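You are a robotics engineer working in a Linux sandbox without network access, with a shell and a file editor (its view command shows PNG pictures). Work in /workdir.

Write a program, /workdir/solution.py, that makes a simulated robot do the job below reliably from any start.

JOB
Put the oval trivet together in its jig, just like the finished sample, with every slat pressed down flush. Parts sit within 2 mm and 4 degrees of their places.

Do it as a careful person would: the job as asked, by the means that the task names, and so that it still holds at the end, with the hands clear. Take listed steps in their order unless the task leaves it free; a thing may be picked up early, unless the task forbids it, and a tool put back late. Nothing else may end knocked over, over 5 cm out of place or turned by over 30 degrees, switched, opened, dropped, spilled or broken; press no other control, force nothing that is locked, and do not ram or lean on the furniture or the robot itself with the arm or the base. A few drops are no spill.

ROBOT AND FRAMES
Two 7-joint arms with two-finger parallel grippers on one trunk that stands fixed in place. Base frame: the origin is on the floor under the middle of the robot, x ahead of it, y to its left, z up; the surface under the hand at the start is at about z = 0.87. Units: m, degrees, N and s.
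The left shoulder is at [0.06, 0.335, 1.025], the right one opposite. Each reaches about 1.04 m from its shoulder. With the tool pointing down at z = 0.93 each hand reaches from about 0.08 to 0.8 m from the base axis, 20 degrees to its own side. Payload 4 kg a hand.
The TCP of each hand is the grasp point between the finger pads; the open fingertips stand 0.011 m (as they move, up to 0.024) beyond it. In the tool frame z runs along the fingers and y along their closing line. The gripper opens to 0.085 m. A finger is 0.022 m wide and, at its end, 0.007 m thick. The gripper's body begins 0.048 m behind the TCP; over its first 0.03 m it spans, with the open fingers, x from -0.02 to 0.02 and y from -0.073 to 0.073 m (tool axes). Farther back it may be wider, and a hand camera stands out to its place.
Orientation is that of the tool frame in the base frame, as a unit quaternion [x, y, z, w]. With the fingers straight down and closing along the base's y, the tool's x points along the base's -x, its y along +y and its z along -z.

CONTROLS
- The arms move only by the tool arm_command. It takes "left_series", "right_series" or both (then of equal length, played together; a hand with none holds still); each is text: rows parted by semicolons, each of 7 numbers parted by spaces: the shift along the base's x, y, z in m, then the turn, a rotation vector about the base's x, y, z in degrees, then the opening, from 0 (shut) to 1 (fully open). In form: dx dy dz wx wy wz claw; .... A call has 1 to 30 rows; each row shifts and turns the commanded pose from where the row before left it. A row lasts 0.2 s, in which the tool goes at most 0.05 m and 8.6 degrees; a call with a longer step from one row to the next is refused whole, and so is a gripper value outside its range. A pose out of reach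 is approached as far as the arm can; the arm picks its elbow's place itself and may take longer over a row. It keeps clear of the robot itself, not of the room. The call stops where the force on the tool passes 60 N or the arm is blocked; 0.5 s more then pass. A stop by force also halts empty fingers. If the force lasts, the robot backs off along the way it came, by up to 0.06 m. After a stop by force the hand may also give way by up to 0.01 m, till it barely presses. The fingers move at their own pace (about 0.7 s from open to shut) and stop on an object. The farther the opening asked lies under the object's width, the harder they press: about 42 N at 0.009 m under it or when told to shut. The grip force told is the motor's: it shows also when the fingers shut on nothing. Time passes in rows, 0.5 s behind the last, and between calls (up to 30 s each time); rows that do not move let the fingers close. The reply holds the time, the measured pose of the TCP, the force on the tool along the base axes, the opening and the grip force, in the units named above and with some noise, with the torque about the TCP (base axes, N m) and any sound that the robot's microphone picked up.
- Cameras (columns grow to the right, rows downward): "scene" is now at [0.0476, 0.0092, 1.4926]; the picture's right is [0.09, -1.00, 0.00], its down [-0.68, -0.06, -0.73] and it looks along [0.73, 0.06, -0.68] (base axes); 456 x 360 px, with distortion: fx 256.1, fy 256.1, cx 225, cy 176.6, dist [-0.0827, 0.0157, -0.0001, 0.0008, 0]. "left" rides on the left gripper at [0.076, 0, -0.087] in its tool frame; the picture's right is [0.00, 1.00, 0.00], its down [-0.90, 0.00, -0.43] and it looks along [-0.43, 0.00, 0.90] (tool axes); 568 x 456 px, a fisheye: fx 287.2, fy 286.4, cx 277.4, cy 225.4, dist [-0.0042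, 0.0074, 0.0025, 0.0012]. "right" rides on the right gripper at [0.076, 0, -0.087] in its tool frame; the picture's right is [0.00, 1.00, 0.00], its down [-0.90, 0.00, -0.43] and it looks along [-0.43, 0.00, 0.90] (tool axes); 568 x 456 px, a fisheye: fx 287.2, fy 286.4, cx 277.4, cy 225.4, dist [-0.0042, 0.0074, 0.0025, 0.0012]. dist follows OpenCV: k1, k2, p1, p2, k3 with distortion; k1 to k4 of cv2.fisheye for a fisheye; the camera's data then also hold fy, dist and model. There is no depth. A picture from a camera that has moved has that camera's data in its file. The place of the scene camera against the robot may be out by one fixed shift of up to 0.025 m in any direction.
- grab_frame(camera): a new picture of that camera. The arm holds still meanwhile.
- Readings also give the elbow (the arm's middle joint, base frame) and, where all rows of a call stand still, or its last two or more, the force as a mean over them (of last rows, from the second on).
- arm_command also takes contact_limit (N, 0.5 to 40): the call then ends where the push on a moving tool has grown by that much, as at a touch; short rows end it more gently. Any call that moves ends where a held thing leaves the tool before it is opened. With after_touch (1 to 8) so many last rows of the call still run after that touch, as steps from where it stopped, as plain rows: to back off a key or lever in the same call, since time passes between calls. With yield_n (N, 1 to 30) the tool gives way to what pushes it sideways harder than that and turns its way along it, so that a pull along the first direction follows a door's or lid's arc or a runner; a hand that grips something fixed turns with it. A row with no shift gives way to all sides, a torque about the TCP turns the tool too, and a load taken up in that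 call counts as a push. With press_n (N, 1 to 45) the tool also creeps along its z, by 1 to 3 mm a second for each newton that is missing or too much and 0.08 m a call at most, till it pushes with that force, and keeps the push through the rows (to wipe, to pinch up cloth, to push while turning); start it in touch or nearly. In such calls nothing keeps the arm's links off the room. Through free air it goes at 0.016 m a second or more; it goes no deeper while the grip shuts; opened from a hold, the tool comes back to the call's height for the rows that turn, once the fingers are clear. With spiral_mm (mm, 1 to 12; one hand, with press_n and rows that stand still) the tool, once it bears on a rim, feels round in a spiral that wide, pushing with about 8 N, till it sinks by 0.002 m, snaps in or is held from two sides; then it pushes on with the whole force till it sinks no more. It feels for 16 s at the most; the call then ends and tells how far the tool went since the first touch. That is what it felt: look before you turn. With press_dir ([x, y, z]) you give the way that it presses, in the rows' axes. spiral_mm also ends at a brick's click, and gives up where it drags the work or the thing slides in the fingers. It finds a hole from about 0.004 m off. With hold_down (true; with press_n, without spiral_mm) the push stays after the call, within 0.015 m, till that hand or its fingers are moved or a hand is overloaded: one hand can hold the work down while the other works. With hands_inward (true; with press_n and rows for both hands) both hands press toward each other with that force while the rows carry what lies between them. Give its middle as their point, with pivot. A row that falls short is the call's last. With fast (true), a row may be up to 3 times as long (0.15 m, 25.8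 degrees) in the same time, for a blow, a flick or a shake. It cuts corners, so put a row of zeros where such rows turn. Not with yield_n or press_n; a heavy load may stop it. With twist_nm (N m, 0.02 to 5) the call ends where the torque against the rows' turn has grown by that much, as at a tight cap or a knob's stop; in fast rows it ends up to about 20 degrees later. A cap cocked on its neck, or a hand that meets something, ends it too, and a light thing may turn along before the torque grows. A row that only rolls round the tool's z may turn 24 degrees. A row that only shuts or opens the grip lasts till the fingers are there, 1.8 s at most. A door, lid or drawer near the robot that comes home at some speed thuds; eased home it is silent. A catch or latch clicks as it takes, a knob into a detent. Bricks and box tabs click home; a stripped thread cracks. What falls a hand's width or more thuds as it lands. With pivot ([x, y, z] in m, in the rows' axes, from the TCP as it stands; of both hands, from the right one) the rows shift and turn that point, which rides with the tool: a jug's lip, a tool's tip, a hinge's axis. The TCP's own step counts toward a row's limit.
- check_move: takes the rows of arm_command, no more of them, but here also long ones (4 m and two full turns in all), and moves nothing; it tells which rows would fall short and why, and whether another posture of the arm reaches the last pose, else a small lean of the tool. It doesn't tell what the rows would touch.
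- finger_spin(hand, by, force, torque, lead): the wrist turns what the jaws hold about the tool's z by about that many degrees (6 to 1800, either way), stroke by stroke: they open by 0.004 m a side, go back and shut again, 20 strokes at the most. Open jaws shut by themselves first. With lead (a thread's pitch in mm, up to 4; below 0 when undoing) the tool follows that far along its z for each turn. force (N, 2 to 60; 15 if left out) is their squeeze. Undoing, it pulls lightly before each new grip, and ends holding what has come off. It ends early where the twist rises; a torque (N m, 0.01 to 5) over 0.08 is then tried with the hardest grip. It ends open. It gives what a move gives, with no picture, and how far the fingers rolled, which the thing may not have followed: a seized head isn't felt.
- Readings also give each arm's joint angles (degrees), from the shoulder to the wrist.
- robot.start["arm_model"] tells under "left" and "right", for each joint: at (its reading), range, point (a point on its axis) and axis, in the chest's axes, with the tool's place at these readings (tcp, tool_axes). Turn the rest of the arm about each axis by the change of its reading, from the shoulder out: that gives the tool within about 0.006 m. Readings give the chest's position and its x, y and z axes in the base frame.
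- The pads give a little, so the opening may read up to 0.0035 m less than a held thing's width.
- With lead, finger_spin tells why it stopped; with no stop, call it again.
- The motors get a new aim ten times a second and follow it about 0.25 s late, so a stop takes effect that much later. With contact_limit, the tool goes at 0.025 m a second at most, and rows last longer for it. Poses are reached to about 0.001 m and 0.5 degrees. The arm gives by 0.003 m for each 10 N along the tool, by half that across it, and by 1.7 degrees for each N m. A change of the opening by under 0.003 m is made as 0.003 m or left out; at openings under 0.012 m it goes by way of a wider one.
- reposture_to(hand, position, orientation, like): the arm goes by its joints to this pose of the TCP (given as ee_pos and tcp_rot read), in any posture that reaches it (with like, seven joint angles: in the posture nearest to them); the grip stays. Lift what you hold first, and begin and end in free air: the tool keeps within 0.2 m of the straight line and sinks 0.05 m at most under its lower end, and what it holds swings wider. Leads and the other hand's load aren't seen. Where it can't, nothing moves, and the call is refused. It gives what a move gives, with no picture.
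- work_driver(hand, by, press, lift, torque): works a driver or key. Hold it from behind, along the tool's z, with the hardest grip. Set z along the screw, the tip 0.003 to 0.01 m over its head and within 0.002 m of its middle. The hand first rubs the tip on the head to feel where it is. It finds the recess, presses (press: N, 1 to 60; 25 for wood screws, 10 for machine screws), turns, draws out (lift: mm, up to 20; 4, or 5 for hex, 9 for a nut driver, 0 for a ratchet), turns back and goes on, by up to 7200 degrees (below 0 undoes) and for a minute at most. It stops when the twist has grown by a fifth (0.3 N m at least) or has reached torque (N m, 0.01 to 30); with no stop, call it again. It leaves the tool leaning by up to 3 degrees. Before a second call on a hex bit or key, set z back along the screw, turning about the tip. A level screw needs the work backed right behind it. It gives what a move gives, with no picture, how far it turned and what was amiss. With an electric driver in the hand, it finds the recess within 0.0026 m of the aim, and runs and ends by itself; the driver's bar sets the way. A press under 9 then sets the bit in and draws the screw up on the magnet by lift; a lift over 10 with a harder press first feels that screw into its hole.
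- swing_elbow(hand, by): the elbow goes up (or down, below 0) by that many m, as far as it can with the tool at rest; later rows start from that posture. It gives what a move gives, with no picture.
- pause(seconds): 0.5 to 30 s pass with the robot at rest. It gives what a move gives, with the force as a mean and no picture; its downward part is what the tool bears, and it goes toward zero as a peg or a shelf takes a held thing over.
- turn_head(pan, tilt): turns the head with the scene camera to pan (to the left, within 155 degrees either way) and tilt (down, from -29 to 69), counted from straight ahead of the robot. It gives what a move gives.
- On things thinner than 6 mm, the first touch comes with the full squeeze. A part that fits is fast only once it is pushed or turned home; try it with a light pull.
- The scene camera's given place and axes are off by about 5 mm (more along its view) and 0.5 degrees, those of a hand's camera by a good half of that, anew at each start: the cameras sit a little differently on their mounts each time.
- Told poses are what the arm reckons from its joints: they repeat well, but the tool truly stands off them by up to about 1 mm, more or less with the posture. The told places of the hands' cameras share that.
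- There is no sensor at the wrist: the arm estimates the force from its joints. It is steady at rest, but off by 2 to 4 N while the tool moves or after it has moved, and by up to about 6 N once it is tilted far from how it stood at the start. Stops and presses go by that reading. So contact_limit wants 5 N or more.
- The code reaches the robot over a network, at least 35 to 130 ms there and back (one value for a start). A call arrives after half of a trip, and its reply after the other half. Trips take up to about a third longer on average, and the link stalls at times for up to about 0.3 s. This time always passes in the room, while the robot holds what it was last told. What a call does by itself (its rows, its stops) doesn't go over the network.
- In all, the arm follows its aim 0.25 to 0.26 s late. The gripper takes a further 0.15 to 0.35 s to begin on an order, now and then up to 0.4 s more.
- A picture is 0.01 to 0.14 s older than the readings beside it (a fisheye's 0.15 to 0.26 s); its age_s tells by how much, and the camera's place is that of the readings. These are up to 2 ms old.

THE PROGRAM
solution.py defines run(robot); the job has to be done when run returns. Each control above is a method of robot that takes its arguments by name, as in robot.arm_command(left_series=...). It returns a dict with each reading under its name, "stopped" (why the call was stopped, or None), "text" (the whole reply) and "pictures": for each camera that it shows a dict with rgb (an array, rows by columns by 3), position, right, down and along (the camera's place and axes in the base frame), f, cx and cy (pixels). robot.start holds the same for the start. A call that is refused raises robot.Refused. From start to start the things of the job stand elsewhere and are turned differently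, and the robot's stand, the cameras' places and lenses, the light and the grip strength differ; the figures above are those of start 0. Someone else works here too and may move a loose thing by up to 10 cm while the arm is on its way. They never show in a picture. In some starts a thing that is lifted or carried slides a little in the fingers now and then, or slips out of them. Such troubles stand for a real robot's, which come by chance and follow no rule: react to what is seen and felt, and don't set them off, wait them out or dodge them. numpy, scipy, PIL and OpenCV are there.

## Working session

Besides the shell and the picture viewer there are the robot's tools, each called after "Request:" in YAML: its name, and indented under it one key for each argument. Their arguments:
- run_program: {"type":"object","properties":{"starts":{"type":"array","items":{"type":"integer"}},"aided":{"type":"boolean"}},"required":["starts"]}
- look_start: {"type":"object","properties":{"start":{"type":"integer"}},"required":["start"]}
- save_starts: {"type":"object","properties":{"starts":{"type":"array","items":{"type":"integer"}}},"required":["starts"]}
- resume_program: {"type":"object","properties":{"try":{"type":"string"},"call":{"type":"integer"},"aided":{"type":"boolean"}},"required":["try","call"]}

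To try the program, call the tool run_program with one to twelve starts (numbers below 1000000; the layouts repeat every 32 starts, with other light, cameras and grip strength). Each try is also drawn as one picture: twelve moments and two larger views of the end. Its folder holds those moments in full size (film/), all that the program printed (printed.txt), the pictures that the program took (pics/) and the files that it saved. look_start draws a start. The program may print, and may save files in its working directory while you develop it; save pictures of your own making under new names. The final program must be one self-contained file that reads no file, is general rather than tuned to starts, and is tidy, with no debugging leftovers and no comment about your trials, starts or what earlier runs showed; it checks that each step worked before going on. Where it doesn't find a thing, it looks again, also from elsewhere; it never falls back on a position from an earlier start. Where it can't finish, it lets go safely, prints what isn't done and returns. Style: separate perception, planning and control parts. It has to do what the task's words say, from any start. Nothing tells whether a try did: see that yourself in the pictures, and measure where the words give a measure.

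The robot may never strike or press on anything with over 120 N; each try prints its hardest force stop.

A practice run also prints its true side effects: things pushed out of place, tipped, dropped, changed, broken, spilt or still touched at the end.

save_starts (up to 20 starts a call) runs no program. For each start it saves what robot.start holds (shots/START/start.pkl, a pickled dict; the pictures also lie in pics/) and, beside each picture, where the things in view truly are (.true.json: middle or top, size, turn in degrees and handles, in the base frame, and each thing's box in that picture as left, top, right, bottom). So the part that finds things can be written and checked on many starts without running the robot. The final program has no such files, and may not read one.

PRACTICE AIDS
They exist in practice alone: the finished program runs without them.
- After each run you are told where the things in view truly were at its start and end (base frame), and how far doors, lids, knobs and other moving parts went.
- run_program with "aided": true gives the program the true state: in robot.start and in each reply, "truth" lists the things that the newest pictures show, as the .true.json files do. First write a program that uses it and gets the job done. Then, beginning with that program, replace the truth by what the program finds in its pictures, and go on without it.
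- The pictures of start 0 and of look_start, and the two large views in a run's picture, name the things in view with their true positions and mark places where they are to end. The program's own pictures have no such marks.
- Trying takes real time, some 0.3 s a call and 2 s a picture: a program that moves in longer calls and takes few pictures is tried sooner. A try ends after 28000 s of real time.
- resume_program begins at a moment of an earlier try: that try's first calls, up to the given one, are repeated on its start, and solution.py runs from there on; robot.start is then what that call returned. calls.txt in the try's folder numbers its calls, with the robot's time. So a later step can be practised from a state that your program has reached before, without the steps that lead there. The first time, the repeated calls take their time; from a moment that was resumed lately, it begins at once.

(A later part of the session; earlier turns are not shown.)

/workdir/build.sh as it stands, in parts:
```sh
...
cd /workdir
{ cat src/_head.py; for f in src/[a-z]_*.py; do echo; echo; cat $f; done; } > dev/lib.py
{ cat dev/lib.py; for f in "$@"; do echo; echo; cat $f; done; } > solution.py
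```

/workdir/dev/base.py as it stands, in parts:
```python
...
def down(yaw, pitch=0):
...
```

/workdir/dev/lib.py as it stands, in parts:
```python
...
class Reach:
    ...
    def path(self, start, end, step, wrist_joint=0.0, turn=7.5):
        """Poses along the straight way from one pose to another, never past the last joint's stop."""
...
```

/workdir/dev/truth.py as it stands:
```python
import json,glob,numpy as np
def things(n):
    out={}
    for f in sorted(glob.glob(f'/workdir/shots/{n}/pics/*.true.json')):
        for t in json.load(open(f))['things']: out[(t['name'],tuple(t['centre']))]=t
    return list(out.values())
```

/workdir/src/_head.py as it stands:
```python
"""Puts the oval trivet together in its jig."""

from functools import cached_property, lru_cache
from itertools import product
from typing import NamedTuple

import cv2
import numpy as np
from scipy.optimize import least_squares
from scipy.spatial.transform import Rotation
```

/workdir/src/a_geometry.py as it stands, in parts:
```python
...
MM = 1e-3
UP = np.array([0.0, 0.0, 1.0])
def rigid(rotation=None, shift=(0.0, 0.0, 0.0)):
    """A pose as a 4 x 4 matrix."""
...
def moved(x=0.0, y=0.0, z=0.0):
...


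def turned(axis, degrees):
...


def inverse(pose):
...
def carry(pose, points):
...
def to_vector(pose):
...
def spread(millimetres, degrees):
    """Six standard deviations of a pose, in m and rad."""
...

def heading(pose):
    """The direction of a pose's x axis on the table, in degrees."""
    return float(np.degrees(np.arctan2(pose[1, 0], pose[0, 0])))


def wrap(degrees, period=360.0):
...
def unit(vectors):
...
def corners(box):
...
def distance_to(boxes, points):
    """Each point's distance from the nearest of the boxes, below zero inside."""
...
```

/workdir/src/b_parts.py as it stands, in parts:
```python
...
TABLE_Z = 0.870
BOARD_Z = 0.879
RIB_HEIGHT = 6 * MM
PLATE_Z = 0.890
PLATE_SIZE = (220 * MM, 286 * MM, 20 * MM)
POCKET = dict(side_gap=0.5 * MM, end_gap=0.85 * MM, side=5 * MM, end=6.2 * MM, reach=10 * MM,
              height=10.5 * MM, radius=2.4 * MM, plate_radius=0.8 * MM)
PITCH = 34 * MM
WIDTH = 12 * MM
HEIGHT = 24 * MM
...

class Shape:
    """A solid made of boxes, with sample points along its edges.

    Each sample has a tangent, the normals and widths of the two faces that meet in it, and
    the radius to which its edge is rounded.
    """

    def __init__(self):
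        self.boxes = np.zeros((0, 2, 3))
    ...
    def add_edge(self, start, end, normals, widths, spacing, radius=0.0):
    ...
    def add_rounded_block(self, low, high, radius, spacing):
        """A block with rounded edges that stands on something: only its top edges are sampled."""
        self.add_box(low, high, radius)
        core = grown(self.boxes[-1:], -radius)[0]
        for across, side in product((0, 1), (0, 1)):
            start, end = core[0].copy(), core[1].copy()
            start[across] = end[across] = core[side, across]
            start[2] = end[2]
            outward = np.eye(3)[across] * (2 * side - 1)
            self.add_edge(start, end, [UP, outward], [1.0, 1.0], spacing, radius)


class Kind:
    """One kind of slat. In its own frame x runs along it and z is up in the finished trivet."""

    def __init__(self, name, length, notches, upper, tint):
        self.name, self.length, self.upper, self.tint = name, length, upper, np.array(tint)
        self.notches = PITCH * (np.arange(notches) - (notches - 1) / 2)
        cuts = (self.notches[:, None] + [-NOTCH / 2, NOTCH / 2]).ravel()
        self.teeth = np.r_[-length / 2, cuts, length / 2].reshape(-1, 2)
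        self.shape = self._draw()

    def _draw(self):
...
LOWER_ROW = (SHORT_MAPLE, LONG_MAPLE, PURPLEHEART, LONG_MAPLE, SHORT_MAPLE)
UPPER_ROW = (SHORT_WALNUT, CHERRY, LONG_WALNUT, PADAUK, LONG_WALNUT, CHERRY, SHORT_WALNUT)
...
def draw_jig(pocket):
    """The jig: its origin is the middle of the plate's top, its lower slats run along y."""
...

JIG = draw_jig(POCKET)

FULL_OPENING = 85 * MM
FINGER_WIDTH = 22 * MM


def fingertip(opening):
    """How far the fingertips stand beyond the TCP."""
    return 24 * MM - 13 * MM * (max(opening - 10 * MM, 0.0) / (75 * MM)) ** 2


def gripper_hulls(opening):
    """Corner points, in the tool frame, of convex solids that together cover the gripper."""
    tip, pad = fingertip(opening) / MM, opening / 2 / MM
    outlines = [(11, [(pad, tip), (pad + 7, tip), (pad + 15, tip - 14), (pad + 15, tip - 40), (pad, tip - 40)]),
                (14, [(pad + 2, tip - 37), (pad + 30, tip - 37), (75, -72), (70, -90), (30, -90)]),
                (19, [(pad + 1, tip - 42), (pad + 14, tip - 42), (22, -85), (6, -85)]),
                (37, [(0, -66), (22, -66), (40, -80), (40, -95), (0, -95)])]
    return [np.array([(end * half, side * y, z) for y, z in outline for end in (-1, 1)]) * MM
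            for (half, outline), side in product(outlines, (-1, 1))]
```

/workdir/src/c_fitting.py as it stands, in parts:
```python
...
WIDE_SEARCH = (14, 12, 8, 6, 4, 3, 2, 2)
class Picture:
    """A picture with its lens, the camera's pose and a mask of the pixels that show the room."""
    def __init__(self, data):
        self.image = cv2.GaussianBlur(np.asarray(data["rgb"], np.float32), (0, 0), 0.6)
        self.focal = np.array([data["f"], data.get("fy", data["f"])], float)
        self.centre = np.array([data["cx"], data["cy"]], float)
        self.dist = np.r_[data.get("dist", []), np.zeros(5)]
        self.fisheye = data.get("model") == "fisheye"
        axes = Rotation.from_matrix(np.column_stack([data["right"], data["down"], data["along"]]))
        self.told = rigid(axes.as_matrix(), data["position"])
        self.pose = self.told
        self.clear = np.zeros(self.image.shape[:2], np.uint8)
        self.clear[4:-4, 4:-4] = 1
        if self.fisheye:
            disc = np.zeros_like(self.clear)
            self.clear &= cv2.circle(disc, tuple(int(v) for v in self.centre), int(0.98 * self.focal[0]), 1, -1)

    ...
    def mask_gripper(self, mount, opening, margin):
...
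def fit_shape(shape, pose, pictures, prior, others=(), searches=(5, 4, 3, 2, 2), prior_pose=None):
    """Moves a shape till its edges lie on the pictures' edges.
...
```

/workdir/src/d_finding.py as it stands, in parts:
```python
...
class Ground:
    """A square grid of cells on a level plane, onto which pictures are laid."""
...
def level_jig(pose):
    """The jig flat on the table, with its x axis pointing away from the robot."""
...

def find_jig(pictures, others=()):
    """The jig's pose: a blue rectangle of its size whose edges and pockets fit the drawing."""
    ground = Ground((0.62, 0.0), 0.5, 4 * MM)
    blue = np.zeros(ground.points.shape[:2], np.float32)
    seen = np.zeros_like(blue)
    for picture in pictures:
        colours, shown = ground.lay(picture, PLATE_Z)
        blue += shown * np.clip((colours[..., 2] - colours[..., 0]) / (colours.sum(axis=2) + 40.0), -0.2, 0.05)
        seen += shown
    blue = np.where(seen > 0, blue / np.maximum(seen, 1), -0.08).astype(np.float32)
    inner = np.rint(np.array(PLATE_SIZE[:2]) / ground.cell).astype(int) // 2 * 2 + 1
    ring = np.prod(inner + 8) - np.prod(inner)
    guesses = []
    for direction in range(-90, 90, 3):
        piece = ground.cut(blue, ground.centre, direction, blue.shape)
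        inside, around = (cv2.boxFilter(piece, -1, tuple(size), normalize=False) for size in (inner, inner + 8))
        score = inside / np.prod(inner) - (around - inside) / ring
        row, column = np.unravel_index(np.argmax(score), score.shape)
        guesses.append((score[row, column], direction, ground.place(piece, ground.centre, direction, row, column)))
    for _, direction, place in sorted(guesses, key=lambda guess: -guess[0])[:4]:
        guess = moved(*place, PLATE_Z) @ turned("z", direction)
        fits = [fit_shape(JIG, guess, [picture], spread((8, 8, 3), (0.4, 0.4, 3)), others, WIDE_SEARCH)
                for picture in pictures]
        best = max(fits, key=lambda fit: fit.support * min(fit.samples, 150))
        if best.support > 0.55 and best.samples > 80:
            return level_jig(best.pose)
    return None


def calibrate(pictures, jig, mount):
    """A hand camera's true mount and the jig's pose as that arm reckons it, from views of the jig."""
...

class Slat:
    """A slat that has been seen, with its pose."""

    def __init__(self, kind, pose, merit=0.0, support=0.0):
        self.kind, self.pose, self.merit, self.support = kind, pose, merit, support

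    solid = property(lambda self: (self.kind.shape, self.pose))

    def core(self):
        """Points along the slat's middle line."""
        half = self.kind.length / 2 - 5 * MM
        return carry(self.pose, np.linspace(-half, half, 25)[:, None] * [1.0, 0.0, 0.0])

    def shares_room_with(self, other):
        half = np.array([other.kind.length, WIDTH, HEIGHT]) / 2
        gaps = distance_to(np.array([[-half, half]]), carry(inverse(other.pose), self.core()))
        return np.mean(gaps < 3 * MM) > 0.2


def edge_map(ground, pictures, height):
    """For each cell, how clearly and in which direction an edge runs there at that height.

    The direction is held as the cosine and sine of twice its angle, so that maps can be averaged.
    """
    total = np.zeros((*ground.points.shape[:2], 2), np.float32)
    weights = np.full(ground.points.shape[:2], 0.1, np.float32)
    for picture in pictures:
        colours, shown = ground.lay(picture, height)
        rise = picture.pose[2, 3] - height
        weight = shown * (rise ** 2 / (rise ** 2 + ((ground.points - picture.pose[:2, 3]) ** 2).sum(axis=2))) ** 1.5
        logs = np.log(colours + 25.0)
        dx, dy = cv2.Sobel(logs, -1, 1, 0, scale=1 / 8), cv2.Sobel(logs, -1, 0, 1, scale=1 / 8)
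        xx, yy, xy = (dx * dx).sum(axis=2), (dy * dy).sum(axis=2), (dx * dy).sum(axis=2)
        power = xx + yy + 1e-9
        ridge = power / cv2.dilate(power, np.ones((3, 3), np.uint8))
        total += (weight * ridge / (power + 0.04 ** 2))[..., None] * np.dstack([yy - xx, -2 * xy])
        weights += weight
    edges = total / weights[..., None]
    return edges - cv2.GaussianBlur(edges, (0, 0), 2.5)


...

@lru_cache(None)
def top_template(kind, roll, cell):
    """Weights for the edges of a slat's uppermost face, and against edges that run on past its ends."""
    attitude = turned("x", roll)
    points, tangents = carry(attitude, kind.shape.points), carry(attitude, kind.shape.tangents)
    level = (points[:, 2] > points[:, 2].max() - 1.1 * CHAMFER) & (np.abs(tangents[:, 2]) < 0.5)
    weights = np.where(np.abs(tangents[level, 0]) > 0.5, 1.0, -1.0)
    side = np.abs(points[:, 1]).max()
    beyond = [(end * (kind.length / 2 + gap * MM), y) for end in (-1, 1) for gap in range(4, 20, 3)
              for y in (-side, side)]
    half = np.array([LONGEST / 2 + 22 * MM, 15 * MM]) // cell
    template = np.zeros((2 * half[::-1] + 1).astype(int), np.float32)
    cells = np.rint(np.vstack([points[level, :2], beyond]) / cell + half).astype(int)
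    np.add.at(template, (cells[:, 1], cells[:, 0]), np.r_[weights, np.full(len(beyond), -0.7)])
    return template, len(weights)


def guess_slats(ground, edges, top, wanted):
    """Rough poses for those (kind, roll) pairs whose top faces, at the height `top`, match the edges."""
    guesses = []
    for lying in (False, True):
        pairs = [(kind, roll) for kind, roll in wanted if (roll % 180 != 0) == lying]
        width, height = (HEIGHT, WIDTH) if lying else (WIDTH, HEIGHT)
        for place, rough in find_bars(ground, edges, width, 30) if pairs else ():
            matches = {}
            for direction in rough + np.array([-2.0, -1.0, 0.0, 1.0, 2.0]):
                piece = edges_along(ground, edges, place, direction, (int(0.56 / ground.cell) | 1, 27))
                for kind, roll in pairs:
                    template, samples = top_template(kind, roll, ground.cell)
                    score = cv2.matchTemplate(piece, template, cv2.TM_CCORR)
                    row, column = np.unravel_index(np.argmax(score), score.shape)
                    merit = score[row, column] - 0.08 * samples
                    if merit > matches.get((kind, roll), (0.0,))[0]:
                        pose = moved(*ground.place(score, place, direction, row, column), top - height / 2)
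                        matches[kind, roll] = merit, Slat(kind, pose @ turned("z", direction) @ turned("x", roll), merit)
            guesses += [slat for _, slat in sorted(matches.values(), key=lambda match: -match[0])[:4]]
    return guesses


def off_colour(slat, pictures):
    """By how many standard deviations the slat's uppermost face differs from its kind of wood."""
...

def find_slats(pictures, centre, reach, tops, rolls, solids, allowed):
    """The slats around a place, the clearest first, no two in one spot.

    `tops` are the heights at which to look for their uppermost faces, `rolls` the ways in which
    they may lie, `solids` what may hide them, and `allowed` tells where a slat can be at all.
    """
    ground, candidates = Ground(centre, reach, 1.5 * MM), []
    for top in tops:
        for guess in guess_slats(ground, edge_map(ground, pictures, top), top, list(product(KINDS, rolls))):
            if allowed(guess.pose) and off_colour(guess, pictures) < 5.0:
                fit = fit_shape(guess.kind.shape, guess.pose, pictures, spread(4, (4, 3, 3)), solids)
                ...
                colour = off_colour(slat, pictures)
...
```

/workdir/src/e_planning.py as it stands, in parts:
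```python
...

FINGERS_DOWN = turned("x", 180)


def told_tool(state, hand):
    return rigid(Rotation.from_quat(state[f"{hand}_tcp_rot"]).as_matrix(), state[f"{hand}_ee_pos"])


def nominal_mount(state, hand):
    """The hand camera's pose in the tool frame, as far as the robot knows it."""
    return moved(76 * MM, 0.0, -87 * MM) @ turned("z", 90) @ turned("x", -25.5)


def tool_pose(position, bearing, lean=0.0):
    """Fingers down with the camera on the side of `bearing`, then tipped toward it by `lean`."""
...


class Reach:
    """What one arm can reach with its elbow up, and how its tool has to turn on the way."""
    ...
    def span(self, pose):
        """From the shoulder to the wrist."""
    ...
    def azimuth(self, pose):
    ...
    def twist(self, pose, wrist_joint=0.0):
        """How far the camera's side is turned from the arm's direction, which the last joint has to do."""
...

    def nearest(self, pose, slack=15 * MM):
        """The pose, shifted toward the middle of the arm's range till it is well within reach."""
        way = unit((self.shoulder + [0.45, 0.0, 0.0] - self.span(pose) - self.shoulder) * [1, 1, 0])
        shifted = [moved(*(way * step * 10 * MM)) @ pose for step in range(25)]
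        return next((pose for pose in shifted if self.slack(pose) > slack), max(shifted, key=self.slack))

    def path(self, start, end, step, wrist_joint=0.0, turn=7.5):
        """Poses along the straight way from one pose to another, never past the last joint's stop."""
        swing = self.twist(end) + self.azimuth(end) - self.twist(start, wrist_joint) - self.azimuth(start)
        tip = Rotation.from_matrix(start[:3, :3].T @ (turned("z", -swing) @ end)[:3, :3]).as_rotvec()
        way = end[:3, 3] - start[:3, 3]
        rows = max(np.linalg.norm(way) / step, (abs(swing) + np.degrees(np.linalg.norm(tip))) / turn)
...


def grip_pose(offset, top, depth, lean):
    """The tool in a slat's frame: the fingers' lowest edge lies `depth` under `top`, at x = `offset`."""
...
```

View /workdir/start0/pics/000_scene.png

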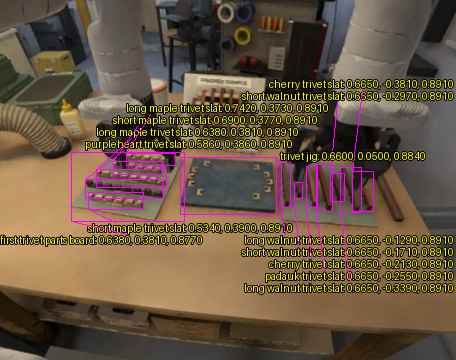

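```bash
cd /workdir; cut -c1-190 runs/009_start0/printed.txt | grep -v "step" | head -120; ls runs/009_start0; tail -3 runs/009_start0/calls.txt | cut -c1-200
```

```text
calib 6 [ 1.05 -1.74  3.04  0.25 -0.22  0.12] [-1.06  0.68  2.19  0.04  0.07  0.  ] [659.62  49.81 888.56  -0.04  -0.07  -0.09] 8.503883476286102
calib 6 [-0.23  1.44 -2.52 -0.11 -0.28 -0.16] [-0.61  0.91  0.78  0.03  0.01 -0.09] [659.95  50.46 889.34  -0.03  -0.01  -0.  ] 1.263237374937773
== short maple
  lean 25 roll 0
  lifted [ 0.1  -0.06  0.32  0.77  0.09  0.08] 0.76 126
  over: held [ 0.01 -0.05  0.05 -0.76  0.01  0.  ] 0.75 jig [ 0.05 -0.15  0.21  0.13  0.01  0.01] 0.98 err [-0.11 -0.1  -1.15 -0.66 -0.05  0.02]
   top [ 0.45 -0.39 12.9  -0.21  0.05 -0.13] [ 1.1 -0.7  1.1]  []
   spi [ 0.24 -0.38  2.44  0.49 -1.44 -0.31] [ 6.4 -3.6  7. ]  ['the left tool went since the first touch: [-0.0008, 0.0004, -0.0042]']
  over: held [-0.43  0.06  0.11 -0.81  0.12  0.19] 0.77 jig [ 0.36 -0.01  0.35  0.13 -0.03  0.01] 0.98 err [-0.04 -0.5   2.33  0.52 -1.38 -0.05]
   after [-0.26 -0.48  2.18  0.48 -1.77  0.  ] 0.85 ends -0.5 4.9
      press 0.051000000000000004 ['12: 0.6 (10)', '20: 0.5 (20)', '30: 0.4 (30)']
   pressed [ 0.55 -0.11  0.86  0.17  0.39  0.13] 0.83 ends 1.5 0.3
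== long maple
  lean 25 roll 0
  lifted [ 0.21 -0.18  1.2   0.13 -0.17 -0.26] 0.85 159
  over: held [ 0.04 -0.07 -0.01 -0.2  -0.07  0.09] 0.81 jig [ 0.15 -0.26  0.3   0.12 -0.07  0.  ] 0.97 err [-0.91 -0.35 -0.19 -0.39 -0.09  0.2 ]
   top [ 0.15 -0.05 13.07  0.01  0.5   0.29] [-0.3 -0.4 -0.8]  []
   spi [-0.64 -0.01  3.03  0.25 -1.33 -0.07] [-1.2 -0.8 18.5]  ['the left tool went since the first touch: [-0.0002, 0.0009, -0.0044]']
  over: held [ 0.    0.01  0.16 -0.41 -0.16  0.31] 0.82 jig [ 0.12  0.32 -0.06  0.09 -0.02  0.03] 0.96 err [-0.06  0.05  3.61  0.08 -1.4   0.11]
   after [-0.3   0.13  3.51  0.11 -1.57  0.11] 0.91 ends 0.2 6.9
      press 0.085 ['12: 4.9 (10)', '20: 0.9 (20)', '30: 0.8 (30)']
   pressed [ 0.63  0.32  0.74 -1.    0.07  0.06] 0.88 ends 0.9 0.6
== purpleheart
  lean 25 roll 0
  lifted [-0.34 -0.05  0.59  0.04 -0.15  0.12] 0.88 158
  over: held [ 0.   -0.2  -0.05 -0.01  0.02  0.07] 0.79 jig [ 0.1  -0.03 -0.08  0.08 -0.03  0.01] 0.98 err [-1.21 -0.54 -0.06 -0.07 -0.06  0.12]
   top [ 0.29 -0.27 12.64 -0.12 -0.06 -0.39] [-1.2 -1.8 -1.6]  []
   spi [ 0.68  0.09  0.95  0.19 -0.56  0.43] [ 0.2 -0.3  1.9] : it sank and bears ag ['the left tool went since the first touch: [-0.0004, 0.0001, -0.007]']
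  over: held [-0.11 -0.2  -0.16  0.04  0.58 -0.16] 0.82 jig [ 0.19 -0.48 -0.06  0.1  -0.01  0.04] 0.98 err [ 0.13 -0.06  0.8   0.22  0.01  0.06]
   after [0.37 0.33 0.59 0.73 0.21 0.02] 0.84 ends 1.1 0.1
== long maple
  lean 25 roll 10
  lifted [-0.48 -0.36  0.79 -0.4   0.26 -0.46] 0.80 161
  over: held [ 0.05 -0.02 -0.07 -0.59 -0.   -0.01] 0.87 jig [ 0.   -0.41 -0.09  0.09 -0.04  0.02] 0.98 err [-0.11 -0.04  0.05 -0.58  0.11 -0.05]
   top [ 0.05  0.1  12.92 -0.01 -0.3  -0.01] [0.7 0.3 0.6]  []
   spi [-0.36  0.12  2.12 -0.45 -0.29  0.47] [-0.7  0.4  9.4]  ['the left tool went since the first touch: [0.0, 0.0003, -0.0043]']
  over: held [ 0.16 -0.11  0.26  0.19 -0.45 -0.31] 0.80 jig [-0.07 -0.24 -0.36  0.11 -0.07  0.01] 0.95 err [-0.05  0.09  2.74  0.29 -0.75  0.18]
   after [-0.   -0.17  2.72  0.15 -0.52  0.21] 0.89 ends 1.6 3.8
      press 0.085 ['12: 2.3 (11)', '20: 0.4 (20)', '30: 0.3 (31)']
   pressed [ 0.14 -0.06  0.97 -0.47  0.1   0.15] 0.92 ends 1.2 0.7
== short maple
  lean 25 roll 0
  lifted [-0.06 -0.12  0.21  0.12  0.12  0.42] 0.81 118
  over: held [-0.01  0.08 -0.02  0.29  0.   -0.06] 0.82 jig [-0.03 -0.12  0.06  0.1  -0.01  0.01] 0.96 err [-0.3   0.69 -0.27  0.17 -0.17 -0.07]
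   top [-0.1  -0.41 13.63  0.17 -0.17 -0.07] [ 1.1 -2.1  0.6]  []
   spi [ 0.13  0.28  2.39 -0.18 -1.5   0.03] [2.6 2.5 7.7]  ['the left tool went since the first touch: [0.0003, 0.0005, -0.0039]']
  over: held [-0.23  0.1   0.11  0.1   0.   -0.07] 0.74 jig [-0.05 -0.11 -0.18  0.11 -0.06  0.02] 0.94 err [-0.09  0.32  2.8  -0.43 -1.5   0.  ]
   after [-0.    0.5   2.53  0.13 -1.25  0.1 ] 0.88 ends 0.6 4.4
      press 0.051000000000000004 ['12: 0.7 (9)', '20: 0.6 (20)', '30: 0.5 (31)']
   pressed [ 0.39 -0.11  0.37  0.52  0.59  0.05] 0.89 ends 1.3 -0.5
== padauk
  lean 25 roll 0
  lifted [ 0.15  0.09 -1.87 -0.08 -0.47 -0.13] 0.98 94
  over: held [ 0.01  0.07 -0.02 -0.02  0.09  0.07] 0.88 jig [ 0.12 -0.01  0.22  0.04 -0.04 -0.08] 0.82 err [-0.15  0.04 -0.34 -0.12  0.15 -0.12]
   top [ 0.94  0.54 26.91 -0.12 -0.21 -0.12] [-0.8  1.2 -1.2]  []
   spi [ 1.45 -0.5   2.77  0.03 -2.65  0.26] [0.8 2.2 1.6] ): it sank and bears a ['the right tool went since the first touch: [-0.0009, -0.0005, -0.0069]']
  over: held [-1.21  0.09 -1.15  0.03  0.28  0.04] 0.98 jig [ 0.13 -0.24 -0.27  0.07  0.01 -0.06] 0.86 err [ 0.24 -0.23  2.09  0.1  -2.54  0.22]
   after [ 0.97 -0.06  4.25  0.01  0.43  0.14] 0.98 ends 5.0 3.5
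      press 0 ['8: 1.6 (7)', '15: 1.5 (16)', '25: 1.3 (24)', '35: 1.2 (35)', '45: 1.1 (46)']
      press -0.068 ['8: 1.6 (8)', '15: 1.6 (14)', '25: 1.5 (25)', '35: 1.4 (36)', '45: 1.3 (44)']
      press 0.068 ['8: 1.7 (8)', '15: 1.6 (15)', '25: 1.5 (26)', '35: 1.4 (35)', '45: 1.7 (2)']
   pressed [ 1.14 -0.38  1.74  0.08  0.03  0.06] 0.92 ends 1.8 1.7
== long walnut
  lean 25 roll 0
  lifted [ 0.78  0.08 -1.89  0.05 -1.18 -0.45] 0.99 85
  over: held [ 0.05  0.06 -0.19 -0.08  0.1   0.18] 0.99 jig [ 0.28 -0.16  0.03  0.01  0.02 -0.05] 0.89 err [-0.04  0.5   0.66 -0.17  0.04  0.4 ]
   top [-0.1  -0.27 26.4   0.28  0.18 -0.09] [-0.9  2.1 -2. ]  []
   spi [ 0.56 -0.31  2.45  0.1  -1.35  0.22] [0.5 1.9 1.6] ): it sank and bears a ['the right tool went since the first touch: [0.0003, -0.0007, -0.0179]']
  over: held [-0.28  0.03 -0.49 -0.03  0.13  0.29] 0.99 jig [-0.24 -0.35 -0.19  0.07  0.04 -0.06] 0.87 err [ 0.73 -0.15  2.38  0.14 -1.29  0.26]
   after [ 0.77 -0.32  4.39  0.04  0.61  0.14] 0.98 ends 5.4 3.4
      press 0 ['8: 3.5 (8)', '15: 1.6 (15)', '25: 1.4 (25)', '35: 1.2 (36)', '45: 1.2 (45)']
      press -0.068 ['8: 1.5 (9)', '15: 1.4 (14)', '25: 1.3 (25)', '35: 1.3 (35)', '45: 1.2 (45)']
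      press 0.068 ['8: 1.4 (8)', '15: 1.4 (15)', '25: 1.3 (25)', '35: 1.2 (35)', '45: 1.1 (45)']
   pressed [ 0.64 -0.22  2.22  0.05  1.49 -0.03] 0.84 ends 4.6 -0.2
== long walnut
  lean 25 roll 0
  lifted [ 0.32  0.06 -2.34 -0.09 -1.14 -0.26] 0.99 88
  over: held [ 0.15  0.07 -0.19 -0.06  0.1   0.17] 0.93 jig [ 0.2   0.05 -0.19  0.03  0.01 -0.  ] 0.86 err [ 0.46  0.   -0.13 -0.13  0.06  0.06]
   top [-0.44 -0.   27.27 -0.13  0.06  0.06] [-0.5  2.1  0.4]  []
   spi [ 1.19 -0.56  7.47 -0.1  -0.41 -0.64] [-0.5 -2.1  9.5]  ['the right tool went since the first touch: [0.0001, 0.0001, -0.0003]']
  over: held [-0.02  0.21 -0.42 -0.05  0.12  0.63] 0.99 jig [ 0.25 -0.1  -0.13 -0.04  0.05 -0.05] 0.84 err [ 0.96 -0.28  7.24  0.03 -0.45 -0.11]
   after [ 1.04 -0.19 10.32  0.16  0.75 -0.21] 0.95 ends 11.5 9.1
      press 0 ['8: 4.9 (8)', '15: 2.0 (15)', '25: 1.8 (25)', '35: 1.6 (35)', '45: 1.3 (45)']
      press -0.068 ['8: 1.7 (8)', '15: 1.7 (14)', '25: 1.5 (25)', '35: 1.4 (35)', '45: 1.4 (44)']
      press 0.068 ['8: 1.6 (9)', '15: 1.5 (14)', '25: 1.4 (24)', '35: 1.4 (35)', '45: 1.7 (2)']
   pressed [ 0.65 -0.58  2.13  0.28  0.76 -0.13] 0.79 ends 3.4 0.9
== cherry
  lean 25 roll 0
  lifted [-0.43  0.06  0.78 -0.06 -0.03 -0.44] 0.99 76
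  over: held [ 0.1   0.13 -0.08 -0.02  0.08  0.16] 0.93 jig [ 0.41 -0.01  0.15  0.03  0.02 -0.04] 0.91 err [ 0.17 -0.35 -0.28 -0.18 -0.02  0.39]
   top [-0.13  0.41 27.52 -0.08 -0.02 -0.06] [-1.1  2.6 -0.8]  []
   spi [ 1.06 -0.12 12.86  0.11 -1.77 -0.37] [1.1 3.1 1.2] ): it sank and bears a ['the right tool went since the first touch: [0.0, -0.0004, -0.0092]']
  over: held [ 0.07  0.2   0.44 -0.02  0.22  0.41] 1.00 jig [ 0.38 -0.15  0.02  0.09  0.02 -0.08] 0.94 err [ 1.05  0.11 13.55  0.02 -1.54 -0.04]
   after [ 1.09  0.08 12.98  0.   -1.06 -0.06] 1.00 ends 11.4 14.5
      press 0 ['8: 13.5 (8)', '15: 12.0 (15)', '25: 11.9 (25)', '35: 11.8 (35)', '45: 11.6 (45)']
      press -0.068 ['8: 12.3 (7)', '15: 12.1 (14)', '25: 12.0 (24)', '35: 11.8 (34)', '45: 11.4 (44)']
      press 0.068 ['8: 11.9 (8)', '15: 11.8 (15)', '25: 11.5 (26)', '35: 11.1 (35)', '45: 11.6 (3)']
   pressed [ 1.22 -0.31 12.02  0.08 -0.19  0.07] 1.00 ends 11.7 12.3
calls.txt
film
film.png
log.pkl
pics
printed.txt
solution.py
387 666.5 s arm_command
388 666.5 s grab_frame
389 666.6 s grab_frame
```

```bash
cd /workdir; cat runs/011_start4/printed.txt | cut -c1-400; cat runs/010_start0/printed.txt | cut -c1-1200; python3 - <<'E'
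import sys; sys.path.insert(0,'dev')
from truth import things
for n in (4,6,12):
    print(n)
    for t in things(n): print('  ',t['name'],t['centre'],t.get('size'),t.get('yaw'))
E
```

```text
[659.41 -48.09 890.     0.     0.    -0.04]
(array([-0.71,  0.07,  0.84, -0.25,  0.18, -0.08]), array([659.82, -49.83, 889.39,  -0.09,  -0.03,  -0.01]))
(array([0.68, 0.75, 1.44, 0.08, 0.2 , 0.05]), array([659.68, -50.19, 889.25,  -0.08,   0.  ,  -0.12]))
[662.32  52.49 890.     0.     0.    -0.09]
(array([ 2.03, -1.43,  1.67,  0.25, -0.23,  0.07]), array([660.06,  49.57, 889.93,  -0.02,  -0.09,  -0.09]))
(array([-0.2 ,  1.56, -2.58, -0.11, -0.28, -0.1 ]), array([659.74,  50.37, 889.32,  -0.03,  -0.04,  -0.03]))
clock: 64.4
left_ee_pos: [0.6625, 0.0525, 0.9142]
left_tcp_rot: [0.708, -0.707, 0.001, -0.001]
left_ft_force: [-5.3, 2.7, 25.4]
left_mean force: [-2.56, 0.69, 13.5]
left_ft_torque: [-0.05, 0.39, 0.02]
left_opening: 0.0
left_finger_force: 33.5
left_joint angles: [17.2, 58.7, -26.1, 39.1, 22.3, 85.3, 56.5]
left_elbow: [0.4038, 0.23, 1.2459]
right_ee_pos: [0.3798, -0.4792, 1.0801]
right_tcp_rot: [0.919, 0.384, 0.082, -0.033]
right_ft_force: [0.1, 1.3, 0.8]
right_mean force: [-0.05, 1.37, 0.7]
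right_ft_torque: [-0.05, 0.01, 0.14]
right_opening: 0.0852
right_finger_force: 0.0
right_joint angles: [-52.0, 5.0, -19.8, 96.3, -8.4, 76.9, 79.2]
right_elbow: [0.077, -0.3599, 1.4439]
left joints allow a turn about the tool's z of: [130.0, -250.0]
chest position: [-0.0004, 0.0002, 1.025]
chest axes: [[1.0, 0.0, 0.0007], [0.0, 1.0, -0.0001], [-0.0007, 0.0001, 1.0]]
head pan, tilt: [5.1, 42.8]
rest [-5.3  2.7 25.4] 0.0
up [-0.8 -2.5 -0.9] 0.0017000000000000348
clock: 84.2
left_ee_pos: [0.6623, 0.0528, 0.9142]
left_tcp_rot: [0.708, -0.706, 0.0, -0.001]
left_ft_force: [0.5, -1.9, 6.5]
left_mean force: [0.28, -1.74, 6.78]
left_ft_torque: [0.06, 0.23, 0.13]
left_opening: 0.0
left_finger_force: 33.9
left_joint angles: [17.3, 58.6, -25.7, 39.1, 21.9, 85.4, 56.7]
left_elbow: [0.4031, 0.2289, 1.2471]
right_ee_pos: [0.3803, -0.4793, 1.0799]
right_tcp_rot: [0.92, 0.383, 0.081, -0.034]
right_ft_force: [-0.7, 1.8, 1.1]
right_mean force: [-0.64, 1.78, 1.1]
right_ft_torque: [-0.13, -0.11, 0.15]
right_opening: 0.0852
right_finger_force: 0.0
right_joint angles: [-52.0, 5.0, -19.8, 96.3, -8.4, 76.9, 79.2]
right_elbow: [0.077, -0.3599, 1.4439]
left joints allow a turn about the tool's z of: [130.0, -250.0]
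the left tool went since the first touch: [0.0, 0.0001, 0.0]
chest position: [-0.0001, -0.0001, 1.0248]
chest axes: [[1.0, 0.0, 0.0002], [0.0, 1.0, 0.0], [-0
rest [ 0.5 -2.   6.6] 9.999999999998899e-05
up [-1.2 -0.6 -1.8] 0.013699999999999934
4
   short maple trivet slat [0.578, 0.255, 0.891] [0.176, 0.012, 0.024] -90.0
   purpleheart trivet slat [0.63, 0.255, 0.891] [0.262, 0.012, 0.024] -90.0
   long maple trivet slat [0.682, 0.255, 0.891] [0.244, 0.012, 0.024] -90.0
   short maple trivet slat [0.805, 0.156, 0.891] [0.176, 0.012, 0.024] 86.0
   long maple trivet slat [0.786, 0.254, 0.891] [0.244, 0.012, 0.024] -90.0
   long walnut trivet slat [0.665, -0.229, 0.891] [0.184, 0.012, 0.024] 0.0
   short walnut trivet slat [0.665, -0.271, 0.891] [0.104, 0.012, 0.024] 0.0
   cherry trivet slat [0.665, -0.313, 0.891] [0.168, 0.012, 0.024] 0.0
   padauk trivet slat [0.665, -0.355, 0.891] [0.19, 0.012, 0.024] 0.0
   short walnut trivet slat [0.665, -0.397, 0.891] [0.104, 0.012, 0.024] 0.0
   long walnut trivet slat [0.665, -0.439, 0.891] [0.184, 0.012, 0.024] 0.0
   cherry trivet slat [0.665, -0.481, 0.891] [0.168, 0.012, 0.024] 0.0
   air filter door [0.249, -0.89, 1.33] None None
6
   short maple trivet slat [0.473, 0.482, 0.891] [0.176, 0.012, 0.024] 49.0
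   purpleheart trivet slat [0.563, 0.405, 0.891] [0.262, 0.012, 0.024] -90.0
   long maple trivet slat [0.615, 0.405, 0.891] [0.244, 0.012, 0.024] -90.0
   short maple trivet slat [0.752, 0.419, 0.891] [0.176, 0.012, 0.024] -93.0
   long maple trivet slat [0.695, 0.457, 0.891] [0.244, 0.012, 0.024] 90.0
   long walnut trivet slat [0.615, -0.079, 0.891] [0.184, 0.012, 0.024] 0.0
   short walnut trivet slat [0.555, -0.119, 0.891] [0.104, 0.012, 0.024] -2.0
   cherry trivet slat [0.615, -0.163, 0.891] [0.168, 0.012, 0.024] 0.0
   padauk trivet slat [0.615, -0.205, 0.891] [0.19, 0.012, 0.024] 0.0
   short walnut trivet slat [0.615, -0.247, 0.891] [0.104, 0.012, 0.024] 0.0
   long walnut trivet slat [0.615, -0.289, 0.891] [0.184, 0.012, 0.024] 0.0
   cherry trivet slat [0.615, -0.331, 0.891] [0.168, 0.012, 0.024] 0.0
   wooden mallet [0.648, -0.41, 0.89] [0.11, 0.3, 0.052] -88.0
   trivet jig [0.61, 0.1, 0.884] [0.286, 0.22, 0.029] -90.0
12
   short maple trivet slat [0.597, 0.378, 0.891] [0.176, 0.012, 0.024] 79.0
   purpleheart trivet slat [0.632, 0.29, 0.891] [0.262, 0.012, 0.024] -99.0
   long maple trivet slat [0.684, 0.282, 0.891] [0.244, 0.012, 0.024] -99.0
   short maple trivet slat [0.735, 0.274, 0.891] [0.176, 0.012, 0.024] -99.0
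   long maple trivet slat [0.825, 0.296, 0.891] [0.244, 0.012, 0.024] -76.0
   long walnut trivet slat [0.715, -0.229, 0.891] [0.184, 0.012, 0.024] 0.0
   short walnut trivet slat [0.715, -0.271, 0.891] [0.104, 0.012, 0.024] 0.0
   cherry trivet slat [0.715, -0.313, 0.891] [0.168, 0.012, 0.024] 0.0
   padauk trivet slat [0.715, -0.355, 0.891] [0.19, 0.012, 0.024] 0.0
   short walnut trivet slat [0.715, -0.397, 0.891] [0.104, 0.012, 0.024] 0.0
   long walnut trivet slat [0.715, -0.439, 0.891] [0.184, 0.012, 0.024] 0.0
   cherry trivet slat [0.715, -0.481, 0.891] [0.168, 0.012, 0.024] 0.0
```

```bash
cd /workdir; cp -r src /tmp/src_old; git init -q 2>/dev/null; 
python3 - <<'E'
import re
p='src/b_parts.py'; s=open(p).read()
s=s.replace('''            self.add_edge(start, end, [UP, outward], [1.0, 1.0], spacing, radius)

''','''            self.add_edge(start, end, [UP, outward], [1.0, 1.0], spacing, radius)

    def add_shape(self, other, pose):
        """Takes in another shape that stands square to this one."""
        samples = other.samples.copy()
        samples[:, :12] = (samples[:, :12].reshape(-1, 3) @ pose[:3, :3].T).reshape(-1, 12)
        samples[:, :3] += pose[:3, 3]
        self.samples = np.vstack([self.samples, samples])
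        self.boxes = np.concatenate([self.boxes, np.sort(carry(pose, other.boxes), axis=1)])
        self.rounding = np.append(self.rounding, other.rounding)

''')
s=s.replace('''        self.shape = self._draw()
''','''        self.block = np.array([[-0.5], [0.5]]) * [length, WIDTH, HEIGHT]
        self.shape = self._draw()
''')
s=s.replace('''JIG = draw_jig(POCKET)
''','''JIG = draw_jig(POCKET)


class Slot:
    """A slat's place in the jig's frame."""

    def __init__(self, kind, pose):
        self.kind, self.pose = kind, pose


LOWER_SLOTS = [Slot(LOWER_ROW[row], moved((row - 2) * PITCH, 0.0, HEIGHT / 2) @ turned("z", -90))
               for row in (4, 3, 2, 1, 0)]
UPPER_SLOTS = [Slot(UPPER_ROW[row], moved(0.0, (row - 3) * PITCH, HEIGHT / 2)) for row in (3, 2, 4, 1, 5, 0, 6)]
SLOTS = LOWER_SLOTS + UPPER_SLOTS


@lru_cache(None)
def draw_assembly(filled):
    """The jig with slats in the given slots."""
    shape = Shape()
    shape.add_shape(JIG, np.eye(4))
    for slot in filled:
        shape.add_shape(slot.kind.shape, slot.pose)
    return shape

''')
open(p,'w').write(s)

p='src/a_geometry.py'; s=open(p).read()
s=s.replace('''def heading(pose):''','''def apart(pose, other):
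    """How far two poses differ (m), a turn counting as the way of a point 0.08 m from its axis."""
    change = to_vector(inverse(pose) @ other)
    return float(np.linalg.norm(change[:3]) + 0.08 * np.linalg.norm(change[3:]))


def heading(pose):''')
open(p,'w').write(s)

p='src/d_finding.py'; s=open(p).read()
s=s.replace('''def find_jig(pictures, others=()):
    """The jig's pose: a blue rectangle of its size whose edges and pockets fit the drawing."""''','''def find_jig(pictures, shape):
    """The jig's pose: a blue rectangle of its size whose edges fit the drawing `shape`."""''')
s=s.replace('''        fits = [fit_shape(JIG, guess, [picture], spread((8, 8, 3), (0.4, 0.4, 3)), others, WIDE_SEARCH)''','''        fits = [fit_shape(shape, guess, [picture], spread((8, 8, 3), (0.4, 0.4, 3)), searches=WIDE_SEARCH)''')
a=s.index('class Slat:'); b=s.index('def edge_map')
s=s[:a]+'''class Slat:
    """A loose slat that has been seen, with its pose."""

    def __init__(self, kind, pose, merit=0.0):
        self.kind, self.pose, self.merit = kind, pose, merit

    solid = property(lambda self: (self.kind.shape, self.pose))
    bottom = property(lambda self: carry(self.pose, corners(self.kind.block))[:, 2].min())

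    @property
    def quarters(self):
        """By how many quarter turns about its length the slat is off from standing as in the trivet."""
        return int(round(np.arctan2(self.pose[2, 1], self.pose[2, 2]) / (np.pi / 2))) % 4

    def core(self):
        """Points along the slat's middle line."""
        half = self.kind.length / 2 - 5 * MM
        return carry(self.pose, np.linspace(-half, half, 25)[:, None] * [1.0, 0.0, 0.0])

    def lies_in(self, kind, pose):
        """Whether much of this slat would be where another one is."""
        return np.mean(distance_to(kind.block[None], carry(inverse(pose), self.core())) < 4.5 * MM) > 0.25

    def laid_flat(self):
        """The nearest pose in which it rests level on the table, a board or the jig's plate."""
        half = cross_section(self.quarters)[1] / 2
        height = min(np.array([TABLE_Z, BOARD_Z, PLATE_Z]) + half, key=lambda z: abs(z - self.pose[2, 3]))
        return moved(*self.pose[:2, 3], height) @ turned("z", heading(self.pose)) @ turned("x", 90 * self.quarters)


'''+s[b:]
s=s.replace('''        width, height = (HEIGHT, WIDTH) if lying else (WIDTH, HEIGHT)
''','''        width, height = cross_section(lying)
''')
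s=s.replace('''        pairs = [(kind, roll) for kind, roll in wanted if (roll % 180 != 0) == lying]''','''        pairs = [(kind, quarters) for kind, quarters in wanted if quarters % 2 == lying]''')
s=s.replace("for lying in (False, True):","for lying in (0, 1):")
s=s.replace('''def top_template(kind, roll, cell):''','''def top_template(kind, quarters, cell):''').replace('''attitude = turned("x", roll)''','''attitude = turned("x", 90 * quarters)''')
s=s.replace("Rough poses for those (kind, roll) pairs","Rough poses for those (kind, quarters) pairs")
a=s.index("                for kind, roll in pairs:"); b=s.index("    return guesses")
s=s[:a]+'''                for kind, quarters in pairs:
                    template, samples = top_template(kind, quarters, ground.cell)
                    score = cv2.matchTemplate(piece, template, cv2.TM_CCORR)
                    row, column = np.unravel_index(np.argmax(score), score.shape)
                    merit = score[row, column] - 0.08 * samples
                    if merit > getattr(matches.get((kind, quarters)), "merit", 0.0):
                        pose = moved(*ground.place(score, place, direction, row, column), top - height / 2)
                        pose = pose @ turned("z", direction) @ turned("x", 90 * quarters)
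                        matches[kind, quarters] = Slat(kind, pose, merit)
            guesses += sorted(matches.values(), key=lambda slat: -slat.merit)[:4]
'''+s[b:]
a=s.index("def find_slats")
s=s[:a]+'''def examine(guess, pictures, solids):
    """The slat fitted to the pictures, or None if they do not bear the guess out."""
    kind = guess.kind
    fit = fit_shape(kind.shape, guess.pose, pictures, spread(4, (4, 3, 3)), solids)
    if fit.support < 0.55 or fit.samples < 120:
        return None
    flat = fit_shape(kind.shape, Slat(kind, fit.pose).laid_flat(), pictures, spread(2, 0.5) * [1, 1, 0.02, 0.05, 0.02, 1],
                     solids, (3, 2, 2))
    fit = flat if flat.support > fit.support - 0.04 else fit
    slat = Slat(kind, fit.pose)
    colour = off_colour(slat, pictures)
    slat.merit = fit.samples * (fit.support - 0.45 - 0.03 * colour)
    sound = fit.support > 0.6 and fit.detail > 0.55 and fit.support + fit.detail > 1.3 and colour < 4.0
    return slat if sound and slat.bottom > TABLE_Z - 2.5 * MM else None


def find_slats(pictures, centre, reach, tops, wanted, solids, possible):
    """Slats around a place, the clearest first; several may claim one spot.

    `tops` are the heights at which to look for their uppermost faces, `wanted` the (kind, quarters)
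    pairs to look for, `solids` what may hide them, and `possible` tells where a slat can be at all.
    """
    ground, found = Ground(centre, reach, 1.5 * MM), []
    for top in tops:
        for guess in guess_slats(ground, edge_map(ground, pictures, top), top, wanted):
            if possible(guess) and off_colour(guess, pictures) < 5.0:
                found.append(examine(guess, pictures, solids))
    return sorted(filter(None, found), key=lambda slat: -slat.merit)
'''
open(p,'w').write(s)

p='src/b_parts.py'; s=open(p).read()
s=s.replace('''class Shape:''','''def cross_section(quarters):
    """A slat's width and height after so many quarter turns about its length."""
    return (HEIGHT, WIDTH) if quarters % 2 else (WIDTH, HEIGHT)


class Shape:''',1)
open(p,'w').write(s)
p='src/_head.py'; s=open(p).read()
s=s.replace("from functools","from collections import Counter\nfrom functools")
open(p,'w').write(s)
E
git mv -k src/f_arm.py src/g_arm.py 2>/dev/null; [ -f src/f_arm.py ] && mv src/f_arm.py src/g_arm.py; mv src/e_planning.py src/f_planning.py
cat > src/e_bench.py <<'E'
# ======================================================================
# Perception: what is known about the bench
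# ======================================================================

USUAL_TOPS = (BOARD_Z + HEIGHT,)
ALL_TOPS = (TABLE_Z + WIDTH, PLATE_Z + 2 * MM, PLATE_Z + 13 * MM, PLATE_Z + HEIGHT, PLATE_Z + HEIGHT + WIDTH,
            PLATE_Z + 2 * HEIGHT)
SURVEY_REACH = 0.3


class Bench:
    """The jig, the slots that are filled and the slats that lie about."""

    def __init__(self, jig):
        self.jig, self.filled, self.loose = jig, [], []
        self.layout = jig

    assembly = property(lambda self: draw_assembly(tuple(self.filled)))

    def place_of(self, slot):
        return self.jig @ slot.pose

    def open_slots(self):
        return [slot for slot in SLOTS if slot not in self.filled]

    def missing(self):
        """The kinds of slat that are needed and have not been seen."""
        return Counter(slot.kind for slot in self.open_slots()) - Counter(slat.kind for slat in self.loose)

    def solids(self, but=None):
        return [(self.assembly, self.jig)] + [slat.solid for slat in self.loose if slat is not but]

    def forget(self, slat):
        self.loose = [other for other in self.loose if other is not slat]

    def has_room_for(self, slat):
        """Whether a slat could lie there: not in the finished sample, nor where another one is."""
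        x, y, _ = carry(inverse(self.layout), slat.pose[:3, 3])
        others = [(other.kind, other.pose) for other in self.loose]
        others += [(slot.kind, self.place_of(slot)) for slot in self.filled]
        return not (x > 0.17 and abs(y - 0.03) < 0.17) and not any(
            slat.lies_in(kind, pose) or Slat(kind, pose).lies_in(slat.kind, slat.pose) for kind, pose in others)

    def take_in(self, pictures, centre, thorough):
        """Checks the known slats around a place against new pictures, then looks for the missing ones."""
        for slat in list(self.loose):
            if np.linalg.norm(slat.pose[:2, 3] - centre) < SURVEY_REACH / 2:
                seen = examine(slat, pictures, self.solids(slat))
                if seen:
                    slat.pose = seen.pose
                else:
                    self.forget(slat)
        for tops, quarters in [(USUAL_TOPS, [0])] + [(ALL_TOPS, range(4))] * thorough:
            wanted = list(product(self.missing(), quarters))
            for slat in find_slats(pictures, centre, SURVEY_REACH, tops if wanted else (), wanted, self.solids(),
                                   self.has_room_for):
                if slat.kind in self.missing() and self.has_room_for(slat):
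                    self.loose.append(slat)

    def confirm(self, slat, picture, lenient):
        """Refines a loose slat's pose from a close picture; False if the slat is not there."""
        prior = np.abs(np.kron(np.eye(2), turned("x", 90 * slat.quarters)[:3, :3])) @ spread((3, 3, 0.3), (0.3, 0.2, 2))
        fit = fit_shape(slat.kind.shape, slat.pose, [picture], prior, self.solids(slat), (6, 5, 4, 3, 2, 2))
        there = fit.samples > 25 and fit.support > (0.45 if lenient else 0.6) and (lenient or fit.detail > 0.4)
        if there:
            slat.pose = fit.pose
        return there

    def sight_jig(self, picture, held):
        """The jig's pose as this picture has it, or None if it is not where it was."""
        others = self.solids()[1:] + held
        rough = fit_shape(self.assembly, self.jig, [picture], spread((3, 3, 0.7), (0.1, 0.1, 1)), others, (8, 6, 4, 3, 2))
        if rough.support < 0.6 or rough.samples < 40:
            return None
        if apart(level_jig(rough.pose), self.jig) > 2 * MM:
            self.jig = level_jig(rough.pose)
        return rough.pose

    def shows_seated(self, slot, pictures):
        """Whether the pictures show the slot's slat in its place."""
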